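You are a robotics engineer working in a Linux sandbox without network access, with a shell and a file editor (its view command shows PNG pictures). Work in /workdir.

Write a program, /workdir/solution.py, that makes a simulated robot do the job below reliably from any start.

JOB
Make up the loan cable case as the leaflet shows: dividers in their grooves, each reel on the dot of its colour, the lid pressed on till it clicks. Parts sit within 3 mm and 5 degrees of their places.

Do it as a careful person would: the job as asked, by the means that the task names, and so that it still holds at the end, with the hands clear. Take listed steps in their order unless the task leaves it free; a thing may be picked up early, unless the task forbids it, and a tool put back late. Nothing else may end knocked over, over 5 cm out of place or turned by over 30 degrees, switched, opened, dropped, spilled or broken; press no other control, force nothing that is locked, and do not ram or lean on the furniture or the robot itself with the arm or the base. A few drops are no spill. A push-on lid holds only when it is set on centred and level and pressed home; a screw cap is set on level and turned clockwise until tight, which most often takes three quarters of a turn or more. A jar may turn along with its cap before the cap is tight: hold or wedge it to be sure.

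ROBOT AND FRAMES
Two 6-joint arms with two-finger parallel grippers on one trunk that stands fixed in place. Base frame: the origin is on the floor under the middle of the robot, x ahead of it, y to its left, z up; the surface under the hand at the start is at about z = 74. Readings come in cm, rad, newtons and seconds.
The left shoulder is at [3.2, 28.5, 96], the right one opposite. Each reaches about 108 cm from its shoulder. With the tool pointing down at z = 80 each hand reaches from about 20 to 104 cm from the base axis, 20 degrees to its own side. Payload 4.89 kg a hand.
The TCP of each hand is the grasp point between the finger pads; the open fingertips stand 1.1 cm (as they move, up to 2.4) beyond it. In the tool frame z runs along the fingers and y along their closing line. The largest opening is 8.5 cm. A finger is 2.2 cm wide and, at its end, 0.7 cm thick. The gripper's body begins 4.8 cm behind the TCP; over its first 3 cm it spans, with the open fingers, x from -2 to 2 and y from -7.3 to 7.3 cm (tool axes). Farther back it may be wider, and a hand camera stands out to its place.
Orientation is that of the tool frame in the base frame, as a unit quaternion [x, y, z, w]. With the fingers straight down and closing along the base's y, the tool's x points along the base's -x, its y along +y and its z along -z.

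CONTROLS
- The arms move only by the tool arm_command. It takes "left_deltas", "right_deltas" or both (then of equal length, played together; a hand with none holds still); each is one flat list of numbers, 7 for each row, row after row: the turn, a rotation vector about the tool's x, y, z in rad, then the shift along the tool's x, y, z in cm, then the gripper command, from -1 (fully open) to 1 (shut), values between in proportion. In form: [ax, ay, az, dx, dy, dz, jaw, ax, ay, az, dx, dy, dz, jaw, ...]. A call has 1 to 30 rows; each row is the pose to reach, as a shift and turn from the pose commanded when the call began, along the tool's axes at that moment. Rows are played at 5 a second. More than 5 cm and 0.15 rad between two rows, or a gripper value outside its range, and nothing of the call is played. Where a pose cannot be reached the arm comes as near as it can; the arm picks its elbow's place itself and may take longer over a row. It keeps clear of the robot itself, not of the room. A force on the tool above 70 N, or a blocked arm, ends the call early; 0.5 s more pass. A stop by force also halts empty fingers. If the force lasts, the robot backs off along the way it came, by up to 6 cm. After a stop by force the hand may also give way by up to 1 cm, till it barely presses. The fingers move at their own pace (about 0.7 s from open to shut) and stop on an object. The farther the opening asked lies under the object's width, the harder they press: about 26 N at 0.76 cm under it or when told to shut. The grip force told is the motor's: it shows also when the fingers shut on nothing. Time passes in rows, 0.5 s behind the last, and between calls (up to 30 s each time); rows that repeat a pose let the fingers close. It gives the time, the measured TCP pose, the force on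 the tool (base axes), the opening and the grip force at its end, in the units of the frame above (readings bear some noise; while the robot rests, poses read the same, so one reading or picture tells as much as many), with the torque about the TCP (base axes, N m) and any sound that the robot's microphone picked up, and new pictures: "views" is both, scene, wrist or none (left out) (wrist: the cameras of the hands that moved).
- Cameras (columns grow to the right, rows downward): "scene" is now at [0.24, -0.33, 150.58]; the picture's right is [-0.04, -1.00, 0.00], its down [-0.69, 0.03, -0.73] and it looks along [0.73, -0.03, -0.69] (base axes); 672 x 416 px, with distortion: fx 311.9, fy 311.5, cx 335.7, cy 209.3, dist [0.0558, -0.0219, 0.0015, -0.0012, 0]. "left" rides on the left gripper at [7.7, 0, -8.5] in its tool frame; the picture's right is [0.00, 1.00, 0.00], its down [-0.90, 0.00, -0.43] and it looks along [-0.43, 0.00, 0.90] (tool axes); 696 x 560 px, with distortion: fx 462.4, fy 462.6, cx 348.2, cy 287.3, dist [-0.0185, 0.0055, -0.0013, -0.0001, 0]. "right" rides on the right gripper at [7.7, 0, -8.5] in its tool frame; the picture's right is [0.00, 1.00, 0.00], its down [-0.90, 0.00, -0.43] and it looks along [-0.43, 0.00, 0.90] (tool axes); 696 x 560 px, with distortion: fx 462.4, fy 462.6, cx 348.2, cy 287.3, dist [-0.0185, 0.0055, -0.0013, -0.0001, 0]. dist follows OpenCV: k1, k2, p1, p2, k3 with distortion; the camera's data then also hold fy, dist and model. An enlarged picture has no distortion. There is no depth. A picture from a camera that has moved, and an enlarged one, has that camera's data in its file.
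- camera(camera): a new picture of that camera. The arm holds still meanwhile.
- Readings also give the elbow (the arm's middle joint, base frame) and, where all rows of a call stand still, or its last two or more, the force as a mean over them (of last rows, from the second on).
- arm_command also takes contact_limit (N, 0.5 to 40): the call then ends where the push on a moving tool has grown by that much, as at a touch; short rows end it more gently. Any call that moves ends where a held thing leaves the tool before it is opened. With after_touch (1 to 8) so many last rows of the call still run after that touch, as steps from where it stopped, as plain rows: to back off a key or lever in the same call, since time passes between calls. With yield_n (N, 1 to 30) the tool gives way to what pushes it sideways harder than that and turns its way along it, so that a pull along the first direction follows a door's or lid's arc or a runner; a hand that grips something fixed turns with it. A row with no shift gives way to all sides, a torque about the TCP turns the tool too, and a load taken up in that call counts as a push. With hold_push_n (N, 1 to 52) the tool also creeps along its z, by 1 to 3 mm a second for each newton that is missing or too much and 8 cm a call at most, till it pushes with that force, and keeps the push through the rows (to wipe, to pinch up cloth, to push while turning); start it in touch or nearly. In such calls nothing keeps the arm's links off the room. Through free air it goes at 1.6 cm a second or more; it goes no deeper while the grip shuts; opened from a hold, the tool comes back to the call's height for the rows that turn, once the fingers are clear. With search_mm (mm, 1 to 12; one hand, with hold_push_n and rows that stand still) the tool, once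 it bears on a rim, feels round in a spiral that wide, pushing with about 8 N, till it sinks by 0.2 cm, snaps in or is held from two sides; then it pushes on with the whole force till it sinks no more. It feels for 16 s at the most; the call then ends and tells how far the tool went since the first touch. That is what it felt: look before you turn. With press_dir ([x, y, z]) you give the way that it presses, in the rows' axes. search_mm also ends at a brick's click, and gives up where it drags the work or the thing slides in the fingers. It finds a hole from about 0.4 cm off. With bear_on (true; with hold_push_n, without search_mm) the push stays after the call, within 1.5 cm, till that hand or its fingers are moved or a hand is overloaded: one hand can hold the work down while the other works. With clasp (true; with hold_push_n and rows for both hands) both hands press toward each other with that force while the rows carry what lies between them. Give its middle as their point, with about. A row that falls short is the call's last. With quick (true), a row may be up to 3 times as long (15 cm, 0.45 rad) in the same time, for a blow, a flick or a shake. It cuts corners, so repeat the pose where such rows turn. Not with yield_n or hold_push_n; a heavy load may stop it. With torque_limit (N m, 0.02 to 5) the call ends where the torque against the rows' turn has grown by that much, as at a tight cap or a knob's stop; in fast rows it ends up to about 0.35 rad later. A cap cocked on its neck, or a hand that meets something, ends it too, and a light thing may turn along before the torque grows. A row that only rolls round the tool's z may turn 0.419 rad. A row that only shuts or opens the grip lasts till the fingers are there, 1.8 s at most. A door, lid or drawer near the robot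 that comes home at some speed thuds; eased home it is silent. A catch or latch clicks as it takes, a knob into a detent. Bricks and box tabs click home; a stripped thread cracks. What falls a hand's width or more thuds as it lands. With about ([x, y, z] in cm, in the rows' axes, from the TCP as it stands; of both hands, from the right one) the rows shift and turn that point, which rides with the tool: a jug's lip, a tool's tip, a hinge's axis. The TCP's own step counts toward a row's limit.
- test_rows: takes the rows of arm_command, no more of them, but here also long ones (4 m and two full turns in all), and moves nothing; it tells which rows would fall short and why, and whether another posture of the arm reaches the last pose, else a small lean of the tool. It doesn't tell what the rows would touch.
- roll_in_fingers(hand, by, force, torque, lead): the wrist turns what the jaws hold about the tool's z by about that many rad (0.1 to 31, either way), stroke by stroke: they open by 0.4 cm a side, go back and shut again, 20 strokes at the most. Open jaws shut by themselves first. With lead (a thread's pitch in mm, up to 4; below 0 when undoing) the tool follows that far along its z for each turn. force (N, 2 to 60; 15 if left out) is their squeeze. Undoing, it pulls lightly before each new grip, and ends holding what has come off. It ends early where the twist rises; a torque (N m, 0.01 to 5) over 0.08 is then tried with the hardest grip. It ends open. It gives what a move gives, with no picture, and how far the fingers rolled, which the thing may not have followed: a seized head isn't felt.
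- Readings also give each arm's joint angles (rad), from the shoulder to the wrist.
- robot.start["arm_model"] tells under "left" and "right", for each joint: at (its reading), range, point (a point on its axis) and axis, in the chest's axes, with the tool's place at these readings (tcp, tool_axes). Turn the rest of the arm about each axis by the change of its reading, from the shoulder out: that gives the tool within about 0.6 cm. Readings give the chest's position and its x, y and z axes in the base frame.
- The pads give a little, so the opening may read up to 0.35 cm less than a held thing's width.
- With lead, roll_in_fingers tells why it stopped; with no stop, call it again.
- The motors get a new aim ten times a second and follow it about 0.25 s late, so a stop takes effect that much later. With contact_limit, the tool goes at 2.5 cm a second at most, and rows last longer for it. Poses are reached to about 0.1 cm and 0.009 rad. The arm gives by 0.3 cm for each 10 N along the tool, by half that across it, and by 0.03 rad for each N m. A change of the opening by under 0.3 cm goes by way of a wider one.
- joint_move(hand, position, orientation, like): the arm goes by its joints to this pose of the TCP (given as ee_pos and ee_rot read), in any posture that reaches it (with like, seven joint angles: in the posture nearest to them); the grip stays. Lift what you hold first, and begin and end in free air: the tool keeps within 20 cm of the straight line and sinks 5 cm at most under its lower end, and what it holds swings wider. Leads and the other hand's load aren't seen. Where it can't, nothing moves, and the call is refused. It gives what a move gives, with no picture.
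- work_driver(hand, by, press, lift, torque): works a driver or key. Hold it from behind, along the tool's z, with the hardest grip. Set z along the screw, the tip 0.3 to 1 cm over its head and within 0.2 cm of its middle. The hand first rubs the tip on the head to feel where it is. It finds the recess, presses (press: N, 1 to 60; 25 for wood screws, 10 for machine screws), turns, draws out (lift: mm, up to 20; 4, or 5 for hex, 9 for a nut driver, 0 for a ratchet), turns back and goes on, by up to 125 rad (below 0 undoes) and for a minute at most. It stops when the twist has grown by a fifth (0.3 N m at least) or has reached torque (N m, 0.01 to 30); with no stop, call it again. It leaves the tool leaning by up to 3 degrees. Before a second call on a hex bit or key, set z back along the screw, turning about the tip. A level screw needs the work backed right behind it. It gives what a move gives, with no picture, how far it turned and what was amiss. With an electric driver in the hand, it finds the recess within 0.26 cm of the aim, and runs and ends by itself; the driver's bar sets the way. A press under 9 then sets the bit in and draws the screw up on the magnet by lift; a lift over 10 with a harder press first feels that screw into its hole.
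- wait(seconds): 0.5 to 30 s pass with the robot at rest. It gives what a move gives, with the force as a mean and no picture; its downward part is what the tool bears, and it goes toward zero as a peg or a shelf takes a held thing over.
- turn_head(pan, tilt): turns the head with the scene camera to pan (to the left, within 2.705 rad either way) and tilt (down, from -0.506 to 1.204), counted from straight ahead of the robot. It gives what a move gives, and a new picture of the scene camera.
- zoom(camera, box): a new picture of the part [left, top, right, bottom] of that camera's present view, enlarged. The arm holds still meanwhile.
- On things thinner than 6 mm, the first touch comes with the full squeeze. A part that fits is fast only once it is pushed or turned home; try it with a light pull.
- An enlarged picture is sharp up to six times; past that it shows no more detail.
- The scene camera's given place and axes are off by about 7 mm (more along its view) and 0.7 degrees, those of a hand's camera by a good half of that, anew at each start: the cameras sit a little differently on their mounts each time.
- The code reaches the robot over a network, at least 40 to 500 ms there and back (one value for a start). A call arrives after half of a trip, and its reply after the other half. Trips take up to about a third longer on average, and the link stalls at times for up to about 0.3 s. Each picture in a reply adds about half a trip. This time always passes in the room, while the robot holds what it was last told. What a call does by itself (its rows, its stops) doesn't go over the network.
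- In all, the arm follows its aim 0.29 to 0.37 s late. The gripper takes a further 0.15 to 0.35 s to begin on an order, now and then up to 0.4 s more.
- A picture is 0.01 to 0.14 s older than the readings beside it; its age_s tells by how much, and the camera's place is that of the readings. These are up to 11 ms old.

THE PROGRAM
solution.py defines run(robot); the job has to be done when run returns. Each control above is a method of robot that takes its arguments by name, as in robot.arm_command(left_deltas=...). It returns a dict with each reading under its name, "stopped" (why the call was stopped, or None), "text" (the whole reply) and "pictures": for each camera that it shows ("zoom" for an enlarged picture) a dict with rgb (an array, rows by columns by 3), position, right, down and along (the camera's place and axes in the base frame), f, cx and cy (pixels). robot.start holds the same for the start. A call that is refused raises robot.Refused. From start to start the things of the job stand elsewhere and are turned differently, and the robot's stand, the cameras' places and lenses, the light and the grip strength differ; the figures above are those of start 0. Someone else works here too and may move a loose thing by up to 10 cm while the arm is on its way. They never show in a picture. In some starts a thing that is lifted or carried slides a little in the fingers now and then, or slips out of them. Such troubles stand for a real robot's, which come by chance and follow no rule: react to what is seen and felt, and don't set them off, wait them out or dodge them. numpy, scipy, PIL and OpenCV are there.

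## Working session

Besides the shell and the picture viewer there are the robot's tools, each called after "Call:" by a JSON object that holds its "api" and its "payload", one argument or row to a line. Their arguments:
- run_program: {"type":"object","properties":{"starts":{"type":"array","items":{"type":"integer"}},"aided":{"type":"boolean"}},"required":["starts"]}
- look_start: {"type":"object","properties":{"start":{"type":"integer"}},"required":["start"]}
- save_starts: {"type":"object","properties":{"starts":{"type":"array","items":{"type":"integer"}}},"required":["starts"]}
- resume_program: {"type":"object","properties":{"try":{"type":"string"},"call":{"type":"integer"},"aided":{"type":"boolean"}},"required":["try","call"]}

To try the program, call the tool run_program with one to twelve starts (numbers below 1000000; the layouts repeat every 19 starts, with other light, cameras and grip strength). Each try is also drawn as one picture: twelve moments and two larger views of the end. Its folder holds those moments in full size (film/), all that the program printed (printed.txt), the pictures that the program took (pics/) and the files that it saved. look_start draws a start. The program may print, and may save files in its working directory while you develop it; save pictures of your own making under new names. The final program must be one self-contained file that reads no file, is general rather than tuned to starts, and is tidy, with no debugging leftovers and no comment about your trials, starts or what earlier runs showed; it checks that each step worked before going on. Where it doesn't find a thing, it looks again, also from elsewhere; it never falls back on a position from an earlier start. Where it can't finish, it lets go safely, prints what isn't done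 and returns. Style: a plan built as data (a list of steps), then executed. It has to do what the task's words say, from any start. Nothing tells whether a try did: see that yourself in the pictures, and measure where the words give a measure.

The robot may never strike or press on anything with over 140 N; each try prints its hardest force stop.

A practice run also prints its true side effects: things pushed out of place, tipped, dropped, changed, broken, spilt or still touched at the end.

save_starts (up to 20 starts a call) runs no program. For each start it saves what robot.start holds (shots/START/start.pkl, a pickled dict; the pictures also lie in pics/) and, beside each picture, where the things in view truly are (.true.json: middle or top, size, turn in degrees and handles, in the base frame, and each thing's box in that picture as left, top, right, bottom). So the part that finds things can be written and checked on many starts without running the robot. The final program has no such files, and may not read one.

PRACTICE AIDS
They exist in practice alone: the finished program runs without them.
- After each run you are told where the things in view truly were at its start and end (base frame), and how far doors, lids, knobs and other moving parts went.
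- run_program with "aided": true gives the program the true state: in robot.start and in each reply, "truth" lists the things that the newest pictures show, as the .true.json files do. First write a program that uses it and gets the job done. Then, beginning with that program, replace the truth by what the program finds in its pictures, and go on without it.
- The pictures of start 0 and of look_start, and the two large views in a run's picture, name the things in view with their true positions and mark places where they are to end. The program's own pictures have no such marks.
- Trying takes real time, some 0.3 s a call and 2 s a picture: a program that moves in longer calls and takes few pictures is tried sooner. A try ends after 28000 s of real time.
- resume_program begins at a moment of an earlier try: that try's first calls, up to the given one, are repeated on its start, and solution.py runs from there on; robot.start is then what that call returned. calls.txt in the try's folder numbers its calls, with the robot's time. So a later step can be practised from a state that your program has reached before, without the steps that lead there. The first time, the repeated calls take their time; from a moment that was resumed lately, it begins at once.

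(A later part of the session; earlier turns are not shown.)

```bash
cd /workdir && ls -la . dev runs && cat dev/a_core.py
```

```text
.:
total 44
drwxr-xr-x  7 agent agent 4096 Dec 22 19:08 .
drwxr-xr-x 22 root  root  4096 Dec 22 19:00 ..
drwxr-xr-x  2 agent agent 4096 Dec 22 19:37 dev
drwxr-xr-x  2 agent agent 4096 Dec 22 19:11 pics
drwxr-xr-x 18 agent agent 4096 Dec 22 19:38 runs
drwxr-xr-x 21 agent agent 4096 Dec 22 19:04 shots
-rw-r--r--  1 agent agent  705 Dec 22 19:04 show_starts.py
-rw-r--r--  1 agent agent 4124 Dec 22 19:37 solution.py
drwxr-xr-x  3 agent agent 4096 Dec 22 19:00 start0
-rw-r--r--  1 agent agent 1174 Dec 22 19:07 t1.py

dev:
total 100
drwxr-xr-x 2 agent agent  4096 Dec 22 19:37 .
drwxr-xr-x 7 agent agent  4096 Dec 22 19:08 ..
-rw-r--r-- 1 agent agent 21024 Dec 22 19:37 a_core.py
-rw-r--r-- 1 agent agent  2937 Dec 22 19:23 base.py
-rw-r--r-- 1 agent agent   701 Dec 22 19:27 col.py
-rw-r--r-- 1 agent agent  1941 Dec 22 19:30 col2.py
-rw-r--r-- 1 agent agent  1478 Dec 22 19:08 e2.py
-rw-r--r-- 1 agent agent  3956 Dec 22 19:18 e3.py
-rw-r--r-- 1 agent agent  5260 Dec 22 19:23 e4.py
-rw-r--r-- 1 agent agent  1187 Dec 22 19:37 e5.py
-rw-r--r-- 1 agent agent   314 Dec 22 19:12 m1.pkl
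-rw-r--r-- 1 agent agent  2722 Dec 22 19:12 m1.py
-rw-r--r-- 1 agent agent  1399 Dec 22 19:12 m2.py
-rw-r--r-- 1 agent agent   344 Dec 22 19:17 m3.py
-rw-r--r-- 1 agent agent   893 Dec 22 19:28 m4.py
-rw-r--r-- 1 agent agent   561 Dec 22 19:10 mont.py
-rw-r--r-- 1 agent agent   267 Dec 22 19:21 p.sh
-rw-r--r-- 1 agent agent  1765 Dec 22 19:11 vis0.py

runs:
total 72
drwxr-xr-x 18 agent agent 4096 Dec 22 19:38 .
drwxr-xr-x  7 agent agent 4096 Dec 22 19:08 ..
drwxr-xr-x  4 agent agent 4096 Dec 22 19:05 002_start0
drwxr-xr-x  3 agent agent 4096 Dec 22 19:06 003_start5
drwxr-xr-x  4 agent agent 4096 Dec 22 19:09 004_start0
drwxr-xr-x  4 agent agent 4096 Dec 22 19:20 005_start0
drwxr-xr-x  4 agent agent 4096 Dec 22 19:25 006_start1
drwxr-xr-x  4 agent agent 4096 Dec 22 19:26 006_start2
drwxr-xr-x  4 agent agent 4096 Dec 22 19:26 006_start3
drwxr-xr-x  4 agent agent 4096 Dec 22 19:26 006_start4
drwxr-xr-x  4 agent agent 4096 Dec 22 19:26 006_start5
drwxr-xr-x  4 agent agent 4096 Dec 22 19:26 006_start6
drwxr-xr-x  4 agent agent 4096 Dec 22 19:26 006_start7
drwxr-xr-x  4 agent agent 4096 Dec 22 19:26 006_start8
drwxr-xr-x  4 agent agent 4096 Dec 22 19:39 007_start10
drwxr-xr-x  4 agent agent 4096 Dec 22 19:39 007_start11
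drwxr-xr-x  4 agent agent 4096 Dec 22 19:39 007_start13
drwxr-xr-x  4 agent agent 4096 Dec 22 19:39 007_start9
"""Make up the loan cable case: dividers into their grooves, reels onto their dots, lid pressed on.

Lengths are in cm, angles in degrees unless they are rotation vectors, poses are 4x4 matrices.
Every thing is modelled by boxes and cylinders. It is found by trying many poses against the
colours in the hand cameras' pictures, and then measured by fitting the model's edges to them.
"""
from collections import namedtuple
from functools import cached_property
from itertools import product

import cv2
import numpy as np
from numpy.linalg import inv, norm
from scipy.ndimage import gaussian_filter1d, map_coordinates
from scipy.spatial.transform import Rotation

# ---------------------------------------------------------------- poses

X, Y, Z = np.eye(3)


def pose(at=(0, 0, 0), axes=np.eye(3)):
    matrix = np.eye(4)
    matrix[:3, :3], matrix[:3, 3] = axes, at
    return matrix


def turn(axis, degrees):
    return Rotation.from_rotvec(np.radians(degrees) * np.asarray(axis, float)).as_matrix()


def rotvec(axes):
    return Rotation.from_matrix(axes[:3, :3]).as_rotvec()


def nudge(step):
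    """The pose of a shift (first three numbers) and a rotation vector (last three)."""
    return pose(step[:3], Rotation.from_rotvec(step[3:]).as_matrix())


def moved(matrix, by):
    return pose(matrix[:3, 3] + by, matrix[:3, :3])


def apply(matrix, points):
    return points @ matrix[:3, :3].T + matrix[:3, 3]


def unit(vectors):
    return vectors / np.maximum(norm(vectors, axis=-1, keepdims=True), 1e-9)


def wrap(degrees):
    return (degrees + 180) % 360 - 180


def heading(matrix):
    return np.degrees(np.arctan2(matrix[1, 0], matrix[0, 0]))


def angle(a, b):
    return np.degrees(np.arccos(np.clip(a @ b, -1, 1)))


def gap(a, b):
    """Distance and angle between two poses."""
    return norm(a[:3, 3] - b[:3, 3]), np.degrees(norm(rotvec(inv(a) @ b)))


# ---------------------------------------------------------------- shapes

TABLE = 74.0
CASE_HALF, CASE_HEIGHT, WALL, FLOOR, PITCH = np.array([10.11, 6.8]), 3.6, 0.26, 0.4, 6.66
DIVIDER_HEIGHT, LONG, SHORT = 2.6, 19.5, 12.9
REEL_RADIUS, REEL_BODY, REEL_HEIGHT, HUB_RADIUS = 2.87, 1.7, 2.9, 0.8
LID_HALF, LID_SKIRT, LID_TOP, HANDLE_HALF, LID_HEIGHT = np.array([10.45, 7.15]), 0.7, 0.95, (3.5, 0.7), 2.6
DOTS = {"white": (1, 1), "green": (0, 1), "yellow": (-1, 1), "red": (1, -1), "orange": (0, -1), "blue": (-1, -1)}

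Piece = namedtuple("Piece", "round centre half paint")


def box(x, y, z, paint):
    """A box; each extent is a (from, to) pair or a half width about zero."""
    spans = np.array([sorted(s) if np.ndim(s) else (-s, s) for s in (x, y, z)], float)
    return Piece(False, spans.mean(1), np.diff(spans)[:, 0] / 2, paint)


def disc(radius, z, paint, at=(0, 0)):
    return Piece(True, np.array([*at, np.mean(z)]), np.array([radius, radius, (z[1] - z[0]) / 2]), paint)


class Shape:
    """A rigid set of painted boxes and upright cylinders."""

    def __init__(self, pieces, traced=()):
        self.pieces, self.traced = pieces, traced
        self.round, self.centre, self.half, self.paint = map(np.array, zip(*pieces))
        self.low, self.high = (self.centre - self.half).min(0), (self.centre + self.half).max(0)

    def cast(self, origin, rays):
        """Depth and paint of the first piece along each ray."""
        start, rays = origin - self.centre, np.where(abs(rays) < 1e-9, 1e-9, rays)[:, None]
        middle, reach = -start / rays, self.half / abs(rays)
        enter, leave = (middle - reach).max(2), (middle + reach).min(2)
        if self.round.any():
            flat, start, radius = rays[:, 0, :2], start[self.round, :2], self.half[self.round, 0]
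            a = (flat ** 2).sum(1, keepdims=True)
            middle = -flat @ start.T / a
            square = middle ** 2 - ((start ** 2).sum(1) - radius ** 2) / a
            reach = np.where(square > 0, np.sqrt(abs(square)), -1)
            enter[:, self.round] = np.maximum(enter[:, self.round], middle - reach)
            leave[:, self.round] = np.minimum(leave[:, self.round], middle + reach)
        enter[(enter > leave) | (enter < 0)] = np.inf
        return enter.min(1), self.paint[enter.argmin(1)]

    def distance(self, points):
        """Distance of each point from the shape; below zero inside it."""
        offset = points[:, None] - self.centre
        excess = abs(offset) - self.half
        excess[:, self.round, 0] = norm(offset[:, self.round, :2], axis=2) - self.half[self.round, 0]
        excess[:, self.round, 1] = -np.inf
        return (norm(np.maximum(excess, 0), axis=2) + np.minimum(excess.max(2), 0)).min(1)

    def wires(self, spacing, paints=None):
        """Points along the pieces' edges, with their tangents and paints."""
        found = []
        for piece in self.pieces:
            if paints is not None and piece.paint not in paints:
                continue
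            levels = (1,) if piece.half[2] < 0.03 else (-1, 1)
            if piece.round:
                count = max(20, int(2 * np.pi * piece.half[0] / spacing))
                for level, a in product(levels, np.linspace(0, 2 * np.pi, count, endpoint=False)):
                    found.append((piece.centre + piece.half * (np.cos(a), np.sin(a), level),
                                  (-np.sin(a), np.cos(a), 0), piece.paint))
                continue
            for along in range(len(levels) + 1):
                count = int(np.ceil(2 * piece.half[along] / spacing))
                spots = [(-1, 1), (-1, 1), levels]
                spots[along] = (np.arange(count) + 0.5) * 2 / count - 1
                found += [(piece.centre + piece.half * s, np.eye(3)[along], piece.paint) for s in product(*spots)]
        return tuple(map(np.array, zip(*found)))

    @cached_property
    def edges(self):
        return self.wires(0.3, self.traced)

    @cached_property
    def skin(self):
        """Points that stand for the shape when it is tested against others."""
        points = self.wires(0.7)[0]
        return points[np.unique(np.round(points / 0.3), axis=0, return_index=True)[1]]


def frame(half, width, z, paint):
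    """Four bars round a rectangle."""
    return ([box((s * half[0], s * (half[0] - width)), half[1], z, paint) for s in (-1, 1)]
            + [box(half[0] - width, (s * half[1], s * (half[1] - width)), z, paint) for s in (-1, 1)])


def cell(colour):
    return np.array(DOTS[colour]) * (PITCH, PITCH / 2)


def case_shape():
    pieces = frame(CASE_HALF, WALL, (0, CASE_HEIGHT - 0.01), "grey")
    pieces += frame(CASE_HALF, WALL, (CASE_HEIGHT - 0.01, CASE_HEIGHT), "rim")
    pieces.append(box(*(CASE_HALF - WALL), (0, FLOOR), "grey"))
    for colour in DOTS:
        pieces += [disc(1.34, (FLOOR, FLOOR + 0.02), "outline", cell(colour)),
                   disc(1.2, (FLOOR, FLOOR + 0.03), colour, cell(colour))]
    return Shape(pieces, ("rim", "outline"))


def divider_shape(length, notches, notched_edge):
    """A plate along x with z up and its origin in the middle, notched from the top (1) or bottom (-1)."""
    cuts = [-length / 2, *(x + s * 0.2 for x in notches for s in (-1, 1)), length / 2]
    half = DIVIDER_HEIGHT / 2
    pieces = [box(span, 0.15, half, "olive") for span in zip(cuts[::2], cuts[1::2])]
    pieces += [box((x - 0.2, x + 0.2), 0.15, (0, -notched_edge * half), "olive") for x in notches]
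    return Shape(pieces, ("olive",))


def reel_shape(colour):
    return Shape([disc(2.9, (0, 0.3), "dark"), disc(REEL_RADIUS, (0.3, 1.5), colour),
                  disc(2.15, (0.3, 1.51), "dark"), disc(HUB_RADIUS, (1.5, REEL_HEIGHT), "dark")], (colour,))


CASE = case_shape()
LONG_DIVIDER = divider_shape(LONG, (-PITCH / 2, PITCH / 2), 1)
SHORT_DIVIDER = divider_shape(SHORT, (0,), -1)
LID = Shape([box(*LID_HALF, (0, LID_TOP), "clear"), box(*HANDLE_HALF, (LID_TOP, LID_HEIGHT), "olive")],
            ("clear", "olive"))
STAND = Shape([box(6, 6, (0, 1.2), "wood")]
              + [box(6, (y + s * 0.2, y + s * 0.9), (1.2, 2), "wood") for y in (-4.5, 0, 4.5) for s in (-1, 1)],
              ("wood",))


def tip_length(opening):
    """How far the fingertips stand beyond the TCP."""
    return float(np.interp(opening, (0, 2, 3, 4.3, 6.4, 7.5, 8.5), (2.4, 2.38, 2.32, 2.2, 1.8, 1.5, 1.1)))


def hand_shape(opening):
    tip, inner = tip_length(opening), opening / 2
    pieces = [box(3.8, 4.4, (-20, -7), "hand"), box((3.8, 10), 2.5, (-12, -8.8), "hand")]
    for s in (-1, 1):
        pieces += [box(1.1, (s * inner, s * (inner + 0.7)), (tip - 3.8, tip), "hand"),
                   box(1.1, (s * (inner + 0.7), s * (inner + 1.3)), (tip - 3.8, tip - 1.3), "hand"),
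                   box(1.6, (s * (inner + 0.1), s * (inner + 2.4)), (tip - 6, tip - 3.8), "hand"),
                   box(2, (s * 0.6, s * (inner / 3 + 5.9)), (-9, tip - 6), "hand")]
    return Shape(pieces)


class Thing:
    """A shape and where it is believed to be. A thing with a host rides with that host."""

    def __init__(self, name, shape, at=None):
        self.name, self.shape, self.host, self.local = name, shape, None, at

    @property
    def pose(self):
        return self.local if self.host is None else self.host.pose @ self.local

    @pose.setter
    def pose(self, matrix):
        self.local = matrix if self.host is None else inv(self.host.pose) @ matrix

    def ride(self, host):
        matrix, self.host = self.pose, host
        self.pose = matrix


# ---------------------------------------------------------------- pictures

TABLE_TINT = np.array([1.105, 1.0, 0.89])
# paint: windows of hue (degrees), saturation and brightness, from the logarithms of the colour ratios
PALETTE = {
    "red": ((-20, 24), (0.4, 9), (-1.8, 9)),
    "orange": ((32, 69), (0.72, 9), (-0.75, 9)),
    "yellow": ((72, 94), (0.8, 9), (-1.2, 9)),
    "green": ((130, 170), (0.5, 9), (-1.8, 9)),
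    "blue": ((205, 262), (0.33, 9), (-1.8, 9)),
    "olive": ((80, 140), (0.16, 0.8), (-1.9, 0.6)),
    "wood": ((36, 72), (0.33, 1.3), (-2.2, 0.9)),
    "white": (None, (-9, 0.11), (0.25, 9)),
    "grey": (None, (-9, 0.085), (-0.3, 9)),
    "dark": (None, (-9, 0.35), (-9, -0.25)),
}
# paints that are told from their surroundings by being brighter (1) or darker (-1)
CONTRAST = {"rim": 1, "clear": 1, "white": 1, "outline": -1}


def window(values, span, softness):
    return np.clip(np.minimum(values - span[0], span[1] - values) / softness + 0.5, 0, 1)


class View:
    """One picture with its camera, which sits at `mount` on a `carrier` pose."""

    def __init__(self, picture, carrier, mount, balance=None, opening=None):
        self.rgb = picture["rgb"].astype(np.float32)
        self.size = np.array(self.rgb.shape[1::-1])
        self.focal = np.array([picture["f"], picture.get("fy", picture["f"])])
        self.middle = np.array([picture["cx"], picture["cy"]])
        self.lens = picture.get("dist", np.zeros(5))
        self.carrier, self.pose, self.masks = carrier, carrier @ mount, {}
        self.hand = [] if opening is None else [Thing("hand", hand_shape(opening), carrier)]
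        self.balance = self.table_colour() / TABLE_TINT if balance is None else balance

    def distort(self, xy):
        k1, k2, p1, p2, k3 = self.lens
        x, y = xy[..., 0], xy[..., 1]
        r = np.minimum(x * x + y * y, 2)
        gain = 1 + r * (k1 + r * (k2 + r * k3))
        return np.stack([x * gain + 2 * p1 * x * y + p2 * (r + 2 * x * x),
                         y * gain + 2 * p2 * x * y + p1 * (r + 2 * y * y)], -1)

    def project(self, points, camera=None):
        local = apply(inv(self.pose if camera is None else camera), points)
        return self.distort(local[..., :2] / np.maximum(local[..., 2:], 0.01)) * self.focal + self.middle

    def rays(self, pixels):
        """Directions through pixels, scaled to one unit of depth."""
        xy = wanted = (pixels - self.middle) / self.focal
        for _ in range(3):
            xy = xy + wanted - self.distort(xy)
        return np.column_stack([xy, np.ones(len(xy))]) @ self.pose[:3, :3].T

    def at_height(self, pixels, height):
        rays = self.rays(pixels)
        return self.pose[:3, 3] + rays * ((height - self.pose[2, 3]) / np.minimum(rays[:, 2], -1e-3))[:, None]

    def inside(self, pixels, margin=1):
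        return ((pixels > margin) & (pixels < self.size - 1 - margin)).all(-1)

    def cast(self, pixels, things):
        """Depth, paint and index of the first of these things behind each pixel."""
        rays = self.rays(pixels)
        depth, paint, index = np.full(len(rays), np.inf), np.full(len(rays), "", "U8"), np.full(len(rays), -1)
        for i, thing in enumerate(things):
            back, shape = inv(thing.pose), thing.shape
            origin, local = apply(back, self.pose[:3, 3]), rays @ back[:3, :3].T
            miss = norm(np.cross(unit(local), (shape.low + shape.high) / 2 - origin), axis=1)
            near = np.flatnonzero(miss < norm(shape.high - shape.low) / 2)
            hit, painted = shape.cast(origin, local[near])
            first = hit < depth[near]
            depth[near[first]], paint[near[first]], index[near[first]] = hit[first], painted[first], i
        return depth, paint, index

    def table_colour(self):
        grid = np.array(list(product(np.arange(66, 100), np.arange(-45, 45), [TABLE])))
        pixels = self.project(grid)
        u, v = pixels[self.inside(pixels)].astype(int).T
        colours = self.rgb[v, u]
        warm = colours[:, 0] / (colours[:, 2] + 1)
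        colours = colours[(colours.mean(1) > 0.6 * np.median(colours)) & (warm > np.percentile(warm, 25))]
        return np.median(colours, 0) + 3

    @cached_property
    def colour(self):
        """Hue, saturation and brightness of every pixel, relative to the table."""
        red, green, blue = cv2.split(np.log((cv2.GaussianBlur(self.rgb, (0, 0), 0.8) + 3) / self.balance))
        hue = (np.degrees(np.arctan2(green - blue, red - green)) + 60) % 360 - 60
        return hue, np.hypot(red - green, green - blue), np.maximum(np.maximum(red, green), blue)

    def mask(self, paint):
        """How well each pixel matches a paint, from 0 to 1."""
        if paint not in self.masks:
            (hue, saturation, brightness), (hues, saturations, brightnesses) = self.colour, PALETTE[paint]
            match = window(saturation, saturations, 0.07) * window(brightness, brightnesses, 0.2)
            self.masks[paint] = (match * window(hue, hues, 8) if hues else match).astype(np.float32)
        return self.masks[paint]


# ---------------------------------------------------------------- fitting edges

Marks = namedtuple("Marks", "points pixels normals weights")


def visible_edges(view, members, others):
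    """Points of the members' outlines that this view should show: place, pixel, outward normal and paint."""
    things, found = members + others + view.hand, []
    for member in members:
        points, tangents, paints = member.shape.edges
        points, tangents = apply(member.pose, points), tangents @ member.pose[:3, :3].T
        pixels = view.project(points)
        along = unit(view.project(points + 0.01 * tangents) - pixels)
        seen = view.inside(pixels, 5)
        points, pixels, paints, normals = points[seen], pixels[seen], paints[seen], along[seen, ::-1] * (1, -1)
        depth = apply(inv(view.pose), points)[:, 2]
        sides = []
        for sign in (-1, 1):
            hit, paint, index = view.cast(pixels + sign * 1.5 * normals, things)
            sides.append(((paint == paints) & (index == things.index(member)) & (abs(hit - depth) < 1),
                          (paint != paints) & (hit > depth - 0.4) & (paint != "hand")))
        forward, backward = sides[0][0] & sides[1][1], sides[1][0] & sides[0][1]
        normals[backward] *= -1
        keep = forward | backward
        found.append((points[keep], pixels[keep], normals[keep], paints[keep]))
    return tuple(map(np.concatenate, zip(*found)))


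def find_marks(view, members, others, reach):
    """For each expected outline point, the matching edge in the picture within `reach` cm."""
    points, pixels, normals, paints = visible_edges(view, members, others)
    if not len(points):
        return Marks(points, pixels, normals, np.zeros(0))
    span = np.maximum(reach * view.focal[0] / norm(points - view.pose[:3, 3], axis=1), 2.5)
    steps = np.arange(-np.ceil(span.max()) - 3, np.ceil(span.max()) + 3.1, 0.5)
    spots = pixels[:, None] + normals[:, None] * steps[:, None]
    beside = normals[:, None, ::-1] * (1, -1)

    def profile(image, rows):
        maps = [(spots[rows] + k * beside[rows]).astype(np.float32) for k in (-1, 0, 1)]
        return sum(cv2.remap(image, m, None, cv2.INTER_LINEAR, borderMode=cv2.BORDER_REPLICATE) for m in maps) / 3

    slope = gaussian_filter1d(profile(view.rgb, slice(None)) / view.balance, 1.4, axis=1, order=1) * 2
    strength = np.zeros(slope.shape[:2])
    for paint in set(paints):
        rows = paints == paint
        if paint in CONTRAST:
            strength[rows] = np.maximum(-CONTRAST[paint] * slope[rows].mean(2), 0)
        else:
            drop = -gaussian_filter1d(profile(view.mask(paint), rows), 4, axis=1, order=1) * 10
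            strength[rows] = norm(slope[rows], axis=2) * np.clip(2 * drop - 0.4, 0, 1)
    peak = (strength >= np.roll(strength, 1, 1)) & (strength > np.roll(strength, -1, 1))
    score = np.sqrt(strength) * peak * np.maximum(1 - (steps / span[:, None]) ** 2, 0)
    rows, best = np.arange(len(points)), np.clip(score.argmax(1), 1, len(steps) - 2)
    before, top, after = (strength[rows, best + k] for k in (-1, 0, 1))
    offset = steps[best] + 0.25 * np.clip((after - before) / np.maximum(2 * top - before - after, 1e-6), -1, 1)
    weights = np.clip(top / 0.04 - 0.3, 0, 1) * (score[rows, best] > 0)
    return Marks(points, pixels + normals * offset[:, None], normals, weights)


def solve(residuals, weights, prior, spread, scale):
    """Robust least squares for a small step; `prior` and `spread` say where it is expected."""
    step = np.zeros(len(spread))
    base = residuals(step)
    jacobian = np.column_stack([(residuals(d) - base) / 1e-4 for d in np.eye(len(step)) * 1e-4])
    for _ in range(8):
        # Neighbouring edge points share their errors, so each counts as a fraction of a reading.
        trust = 0.25 * weights / (1 + ((base + jacobian @ step) / scale) ** 2) ** 2
        normal = jacobian.T @ (jacobian * trust[:, None]) + np.diag(spread ** -2.0)
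        step = np.linalg.solve(normal, prior / spread ** 2 - jacobian.T @ (trust * base))
    return step, np.sqrt(np.diag(inv(normal)))


def spread(shift, rise, lean, spin):
    """Expected errors of a pose along and about its own axes."""
    return np.array([shift, shift, rise, *np.radians([lean, lean, spin])])


Fit = namedtuple("Fit", "support count error")


def fit(members, views, others, freedom, reaches=(0.7, 0.4, 0.2, 0.12)):
    """Move the first member, with those that ride on it, till their edges lie on the pictures' edges."""
    thing = members[0]
    start = thing.pose
    for reach in reaches:
        marks, now = [find_marks(view, members, others, reach) for view in views], thing.pose
        weights = np.concatenate([m.weights for m in marks])
        if weights.sum() < 8:
            return Fit(0, 0, freedom)

        def residuals(step):
            change = now @ nudge(step) @ inv(now)
            return np.concatenate([((view.project(apply(change, m.points)) - m.pixels) * m.normals).sum(1)
                                   for view, m in zip(views, marks)])

        back = inv(now) @ start
        step, error = solve(residuals, weights, np.r_[back[:3, 3], rotvec(back)], freedom, 1 + 14 * reach)
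        thing.pose = now @ nudge(step)
    agreeing = (weights * (abs(residuals(step)) < 2)).sum()
    return Fit(agreeing / len(weights), agreeing, error)


def calibrate(views, mount, case, others):
    """Find how a camera really sits on its hand, from views of the case out of several directions."""
    start, freedom = mount, np.r_[spread(0.5, 0.5, 0.8, 0.8), spread(3, 0.03, 0.01, 10)]
    for reach in (0.9, 0.7, 0.4, 0.2, 0.12, 0.12):
        marks, now = [find_marks(view, [case], others, reach) for view in views], case.pose
        weights = np.concatenate([m.weights for m in marks])

        def residuals(step):
            seat, change = mount @ nudge(step[:6]), now @ nudge(step[6:]) @ inv(now)
            return np.concatenate([((view.project(apply(change, m.points), view.carrier @ seat) - m.pixels)
                                    * m.normals).sum(1) for view, m in zip(views, marks)])

        back = inv(mount) @ start
        prior = np.r_[back[:3, 3], rotvec(back), 0, 0, TABLE - now[2, 3], 0, 0, 0]
        step, _ = solve(residuals, weights, prior, freedom, 1 + 14 * reach)
        support = (weights * (abs(residuals(step)) < 1.5)).sum() / max(len(weights), 1)
        mount, case.pose = mount @ nudge(step[:6]), now @ nudge(step[6:])
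        for view in views:
            view.pose = view.carrier @ mount
    return mount, support
```

```bash
cd /workdir && cat dev/base.py && cat dev/e4.py && cat dev/e5.py && cat dev/mont.py && cat dev/vis0.py
```

```text
import numpy as np, pickle, cv2
_f=open('out.txt','w')
_p=print
def print(*a): _p(*a,file=_f,flush=True)
from scipy.spatial.transform import Rotation as Rot
np.set_printoptions(precision=2,suppress=True,linewidth=200)
def pose(r,h): return np.array(r[h+'_ee_pos']), Rot.from_quat(r[h+'_ee_rot'])
def down(yaw,pitch=0,roll=0):
    return Rot.from_euler('z',yaw,degrees=True)*Rot.from_quat([0,1,0,0])*Rot.from_euler('y',pitch,degrees=True)*Rot.from_euler('x',roll,degrees=True)
def rz(a): return Rot.from_euler('z',a,degrees=True)
class H:
    def __init__(s,robot):
        s.robot=robot; s.r=robot.start; s.w={'left':8.5,'right':8.5}; s.log=[]
        s.cmd={h:pose(s.r,h) for h in s.w}; s.ang={h:np.zeros(3) for h in s.w}
    def show(s,h,p,R,tag=''):
        p1,R1=pose(s.r,h)
        extra=[l for l in s.r['text'].split('\n') if not any(l.startswith(k) for k in ('time','left_','right_','chest','head','left joints','right joints'))]
        print(tag,s.r['time'],h[0],p1,'e',p1-p,(R1*R.inv()).as_rotvec(degrees=True),'F',s.r[h+'_ft_force'],'w',s.r[h+'_gripper_width'],s.r[h+'_finger_force'],(s.r['stopped'] or '')[:60],[e[:150] for e in extra if not e.startswith('stopped')] or '')
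    def go(s,h,p=None,ang=None,views='none',w=None,step=3.0,hold=0,tag='',**kw):
        if w is not None: s.w[h]=w
        p0,R0=s.cmd[h]; a0=s.ang[h]
        p=p0 if p is None else np.array(p,float); a=a0 if ang is None else np.r_[ang,0,0][:3]
        n=int(max(1,np.ceil(max(np.linalg.norm(p-p0)/step,np.linalg.norm(a-a0)/7))))
        rows=[]
        for i in list(range(1,n+1))+[n]*hold:
            rows+=list((R0.inv()*down(*(a0+(a-a0)*i/n))).as_rotvec())+list(R0.inv().apply((p-p0)*i/n))+[1-s.w[h]/4.25]
        s.r=s.robot.arm_command(**{h+'_deltas':[float(x) for x in rows]},views=views,**kw)
        s.show(h,p,down(*a),tag)
        s.cmd[h]=(p,down(*a)); s.ang[h]=a
        if s.r['stopped'] or 'out of reach' in s.r['text'] or 'hold_push_n' in kw:
            s.cmd[h]=pose(s.r,h); e=(Rot.from_quat([0,1,0,0]).inv()*s.cmd[h][1]).as_euler('ZYX',degrees=True); s.ang[h]=np.array([a[0]+(-e[0]-a[0]+180)%360-180,e[1],e[2]])
        if s.r.get('pictures'): s.log.append(s.r)
        return s.r
    def pic(s,c):
        r=s.robot.camera(camera=c); r['state']={k:v for k,v in s.r.items() if k!='pictures'}; s.log.append(r); return r
    def zoom(s,c,box):
        r=s.robot.zoom(camera=c,box=box); r['cam']=c; s.log.append(r); return r
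    def save(s): pickle.dump(s.log,open('log.pkl','wb'))
def camat(target,R,dist,u=0):
    return np.array(target)-R.apply(np.array([7.7,0,-8.5])+dist*np.array([-.4305,0,.9026]))

def stretch(h,p,R):
    z=R.apply([0,0,1]); sg=1 if h=='left' else -1
    W=np.array(p)-24.2*z-[6,42*sg,96]; rho=np.hypot(*W[:2]); az=np.arctan2(W[1],W[0])+sg*np.arcsin(13.4/rho)
    u=np.array([np.cos(az),np.sin(az),0]); a=np.array([-u[1],u[0],0]); e=np.cross(z,a); e/=np.linalg.norm(e)
    q=W-10*e; return np.hypot(q@u,q[2])
def run(robot):
    h=H(robot)
    try: job(h,robot)
    finally: h.save()
def job(h,robot):
    T={}
    def upd(r):
        sh=[]
        for t in r.get('truth',[]):
            if t['name']=='short divider': sh.append(t)
            else:
                o=T.get(t['name'])
                if o and t['name']!=cur[0] and np.linalg.norm(np.array(o['centre'])-t['centre'])>1: print('MOVED',t['name'],o['centre'],t['centre'],o['yaw'],t['yaw'])
                T[t['name']]=t
        if sh: T['shorts']=sh
    cur=['']
    def look(c): upd(h.pic(c))
    def get(n,hand):
        p=pose(h.r,hand)[0]
        return min(T['shorts'],key=lambda t:np.linalg.norm(p-t['centre'])) if n=='short divider' else T[n]
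    def rel(n,hand,tag):
        look(hand); t=get(n,hand); p,R=pose(h.r,hand)
        print('REL',tag,n,R.inv().apply(t['centre']-p),round((t['yaw']-h.ang[hand][0]+180)%360-180),t['tilt'],t['centre'],t['foot_top_z'])
    def lost(hand,n):
        if 'left the tool' in (h.r['stopped'] or '') or h.r[hand+'_gripper_width']<.1:
            h.go(hand,h.cmd[hand][0]+[0,0,7],w=8.5); look(hand); look('scene'); h.zoom('scene',[220,150,460,260]); print('DROP',n,T['shorts'] if n=='short divider' else T[n]); return True
    upd(robot.start)
    def case():
        t=T['loan cable case']; return np.array(t['centre'][:2]+[0]),t['yaw']
    shorts=sorted(T['shorts'],key=lambda t:t['centre'][0])
    for k in range(3):
        name=cur[0]='long divider' if k==0 else 'short divider'
        t=T[name] if k==0 else shorts[k-1]; off=0 if k==0 else -2
        h.go('left',np.r_[t['centre'][:2],86],t['yaw'],w=2.4); look('left'); t=get(name,'left')
        g=np.array(t['centre'][:2]+[0])+rz(t['yaw']).apply([off,0,0])
        h.go('left',g+[0,0,82],t['yaw'])
        h.go('left',g+[0,0,78.6],step=1,contact_limit=8)
        h.go('left',w=0,hold=3,tag='grip'); rel(name,'left','grip')
        h.go('left',g+[0,0,82],step=1.5,tag='lift')
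        if lost('left',name): continue
        rel(name,'left','lift')
        c,y=case(); q=c+rz(y).apply([0,0,0] if k==0 else [(3.33,-3.33)[k-1],-2,0]); yy=y if k==0 else y+90
        h.go('left',q+[0,0,82],yy,tag='over')
        if lost('left',name): continue
        rel(name,'left','over')
        c,y=case(); q=c+rz(y).apply([0,0,0] if k==0 else [(3.33,-3.33)[k-1],-2,0]); yy=y if k==0 else y+90
        h.go('left',q+[0,0,81.3],yy,step=1,hold=2)
        h.go('left',q+[0,0,77.4],step=.3,contact_limit=8,tag='insert')
        if lost('left',name): continue
        h.go('left',w=2,hold=2)
        h.go('left',q+[0,0,86],step=2); look('left'); print('END',name,get(name,'left'),T['loan cable case'])
    h.go('left',[65,25,92],0)
    for col,i,j in [('white',1,1),('green',0,1),('yellow',-1,1),('red',1,-1),('orange',0,-1),('blue',-1,-1)]:
        name=cur[0]=col+' cable reel'; t=T[name]
        c,y=case(); q=c+rz(y).apply([6.66*i,3.33*j,0])
        for pit in range(0,-40,-5):
            R=down(15,pit); tip=R.apply([0,0,2.35])
            if max(stretch('right',np.r_[x[:2],82]-tip,R) for x in (t['centre'],q))<81: break
        h.go('right',np.r_[t['centre'][:2],82]-tip,(15,pit),w=3.2); look('right'); t=T[name]
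        g=np.r_[t['centre'][:2],0]-tip
        h.go('right',g+[0,0,78]); h.go('right',g+[0,0,75],step=.3,contact_limit=3); z=h.cmd['right'][0][2]+tip[2]; print('TIP',pit,z); z+=.15
        h.go('right',g+[0,0,z])
        h.go('right',w=0,hold=3,tag='grip'); rel(name,'right','grip')
        h.go('right',g+[0,0,z+4.4],step=1.5,tag='lift')
        if lost('right',name): continue
        c,y=case(); q=c+rz(y).apply([6.66*i,3.33*j,0])-tip
        h.go('right',q+[0,0,z+4.4],tag='over')
        if lost('right',name): continue
        rel(name,'right','over')
        h.go('right',q+[0,0,z-.2],step=.4,contact_limit=5,tag='set'); 
        if lost('right',name): continue
        h.go('right',w=3,hold=2)
        h.go('right',q+[0,0,z+6],step=2); look('right'); print('END',T[name])
    h.go('right',[65,-25,92],(0,0))
    name=cur[0]='clear case lid'; t=T[name]; pit=-20; R=down(t['yaw']+90,pit); tip=R.apply([0,0,1.9])
    h.go('left',np.r_[t['centre'][:2],82]-tip,(t['yaw']+90,pit),w=8.5); look('left'); t=T[name]
    R=down(t['yaw']+90,pit); g=np.r_[t['centre'][:2],0]-R.apply([0,0,1.9])
    h.go('left',g+[0,0,78],(t['yaw']+90,pit),w=7.5); h.go('left',g+[0,0,74.5],step=.3,contact_limit=3); z=h.cmd['left'][0][2]-g[2]; print('TIP',pit,z); z+=.4
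    h.go('left',g+[0,0,z])
    h.go('left',w=0,hold=3,tag='grip'); rel(name,'left','grip')
    h.go('left',g+[0,0,z+4.6],step=1.5,tag='lift')
    if lost('left',name): return
    rel(name,'left','lift')
    c,y=case(); q=c-down(y+90,pit).apply([0,0,1.9])
    h.go('left',q+[0,0,z+4.6],(y+90,pit),tag='over')
    if lost('left',name): return
    rel(name,'left','over')
    h.go('left',q+[0,0,z+2],step=.3,contact_limit=5,tag='touch'); rel(name,'left','touch')
    for _ in range(10):
        h.go('left',h.cmd['left'][0]-[0,0,.15],tag='press'); print('   ',[t['foot_top_z'] for t in h.r['truth'] if t['name']==name])
        if abs(h.r['left_ft_force'][2])>35: break
    h.go('left',w=7.5,hold=2)
    h.go('left',q+[0,0,86],step=2); look('left'); print('END',T[name],T['loan cable case'])
    h.go('left',[70,20,92],(0,0)); h.zoom('scene',[285,170,375,230])
def run(robot):
    h=H(robot)
    try: job(h,robot)
    finally: h.save()
def job(h,robot):
    T={}
    def upd(r):
        for t in r.get('truth',[]): T[t['name']]=t
    upd(robot.start); h.log.append(robot.start)
    def look(hand,P,yaw,pitch,d,tag,roll=0):
        for k in range(12):
            R=down(yaw,pitch-3*k,roll); p=camat(P,R,d)
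            if stretch(hand,p,R)<81: break
        else: return
        cur=h.cmd[hand][0]
        h.go(hand,p,(yaw,pitch-3*k,roll),'wrist',hold=4); h.r['tag']=tag; upd(h.r)
    for hand,sg in (('left',1),('right',-1)):
        C=np.array(T['loan cable case']['centre'])
        for yaw,pitch,roll,d in [(0,-5,0,32),(-60*sg,-5,0,27),(0,-22,0,25),(60*sg,0,0,27),(0,0,15*sg,27)]: look(hand,C,yaw,pitch,d,'cal',roll)
        if hand=='left':
            for n in ('divider stand','clear case lid'):
                for yaw in (-50,0,40): look(hand,np.array(T[n]['centre']),yaw,-8,26,n)
        else:
            for c in ('white','green','yellow','red','orange','blue'):
                n=c+' cable reel'
                for yaw,pit in ((-30,15),(45,0)): look(hand,np.array(T[n]['centre']),yaw,pit,18,n)
        h.go(hand,[60,35*sg,98],(0,0,0))
import sys,cv2,numpy as np
out,cols,scale=sys.argv[1],int(sys.argv[2]),float(sys.argv[3])
ims=[cv2.imread(f) for f in sys.argv[4:]]
h=max(i.shape[0] for i in ims);w=max(i.shape[1] for i in ims)
o=[]
for i,f in zip(ims,sys.argv[4:]):
    i=cv2.copyMakeBorder(i,0,h-i.shape[0],0,w-i.shape[1],0); i=cv2.resize(i,None,fx=scale,fy=scale,interpolation=cv2.INTER_AREA)
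    cv2.putText(i,f.split('/')[-1][:-4],(3,12),0,.4,(0,255,255),1); o.append(i)
while len(o)%cols: o.append(o[0]*0)
cv2.imwrite(out,np.vstack([np.hstack(o[i:i+cols]) for i in range(0,len(o),cols)]))
import numpy as np, cv2, pickle
from scipy.spatial.transform import Rotation as Rot
from scipy.optimize import least_squares
from scipy.ndimage import map_coordinates, gaussian_filter1d
np.set_printoptions(precision=3,suppress=True,linewidth=200)
class View:
    def __init__(s,pic,mount=np.zeros(6)):
        s.rgb=pic['rgb']; s.pic=pic
        s.R0=Rot.from_matrix(np.array([pic['right'],pic['down'],pic['along']]).T).as_matrix(); s.p0=np.array(pic['position'],float)
        s.f=np.array([pic['f'],pic.get('fy',pic['f'])]); s.c=np.array([pic['cx'],pic['cy']]); s.d=np.array(pic.get('dist',np.zeros(5)),float)
        s.set(mount)
    def set(s,m):
        s.R=s.R0@Rot.from_rotvec(m[3:6]).as_matrix(); s.p=s.p0+s.R0@m[:3]; return s
    def dist(s,x):
        k1,k2,p1,p2,k3=s.d; a,b=x[...,0],x[...,1]; r=a*a+b*b; g=1+r*(k1+r*(k2+r*k3))
        return np.stack([a*g+2*p1*a*b+p2*(r+2*a*a),b*g+p1*(r+2*b*b)+2*p2*a*b],-1)
    def project(s,P):
        q=(np.asarray(P)-s.p)@s.R
        return s.dist(q[...,:2]/np.maximum(q[...,2:],1e-3))*s.f+s.c
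    def ray(s,uv):
        t=(np.asarray(uv,float)-s.c)/s.f; x=t.copy()
        for _ in range(8): x=x+t-s.dist(x)
        return np.concatenate([x,np.ones(x.shape[:-1]+(1,))],-1)@s.R.T
    def plane(s,uv,z):
        r=s.ray(uv); return s.p+r*((z-s.p[2])/r[...,2:])
    def ortho(s,c,yaw,w,h,res):
        u,v=np.meshgrid(np.arange(-w/2,w/2+1e-6,res),np.arange(h/2,-h/2-1e-6,-res))
        P=Rot.from_euler('z',yaw,degrees=True).apply(np.stack([u,v,0*u],-1).reshape(-1,3))+c
        uv=s.project(P).reshape(u.shape+(2,)).astype(np.float32)
        return cv2.remap(s.rgb,uv[...,0],uv[...,1],cv2.INTER_CUBIC)
def save(n,im): cv2.imwrite('/workdir/pics/'+n+'.png',np.ascontiguousarray(im[...,::-1]) if im.ndim==3 else im)
```

```bash
cd /workdir && ls runs/007_start9 runs/007_start9/pics | head -80 && python dev/mont.py pics/m.png 4 0.6 $(ls runs/007_start9/pics/*.png | sed -n '4,23p')
```

```text
runs/007_start9:
calls.txt
film
film.png
log.pkl
out.txt
pics
printed.txt
solution.py

runs/007_start9/pics:
000_left.json
000_left.png
000_right.json
000_right.png
000_scene.json
000_scene.png
001_left.json
001_left.png
002_left.json
002_left.png
004_left.json
004_left.png
005_left.json
005_left.png
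007_left.json
007_left.png
008_left.json
008_left.png
010_left.json
010_left.png
011_left.json
011_left.png
013_left.json
013_left.png
014_left.json
014_left.png
016_left.json
016_left.png
019_right.json
019_right.png
020_right.json
020_right.png
022_right.json
022_right.png
023_right.json
023_right.png
025_right.json
025_right.png
026_right.json
026_right.png
028_right.json
028_right.png
029_right.json
029_right.png
031_right.json
031_right.png
032_right.json
032_right.png
034_right.json
034_right.png
035_right.json
035_right.png
037_right.json
037_right.png
038_right.json
038_right.png
040_right.json
040_right.png
041_right.json
041_right.png
043_right.json
043_right.png
```

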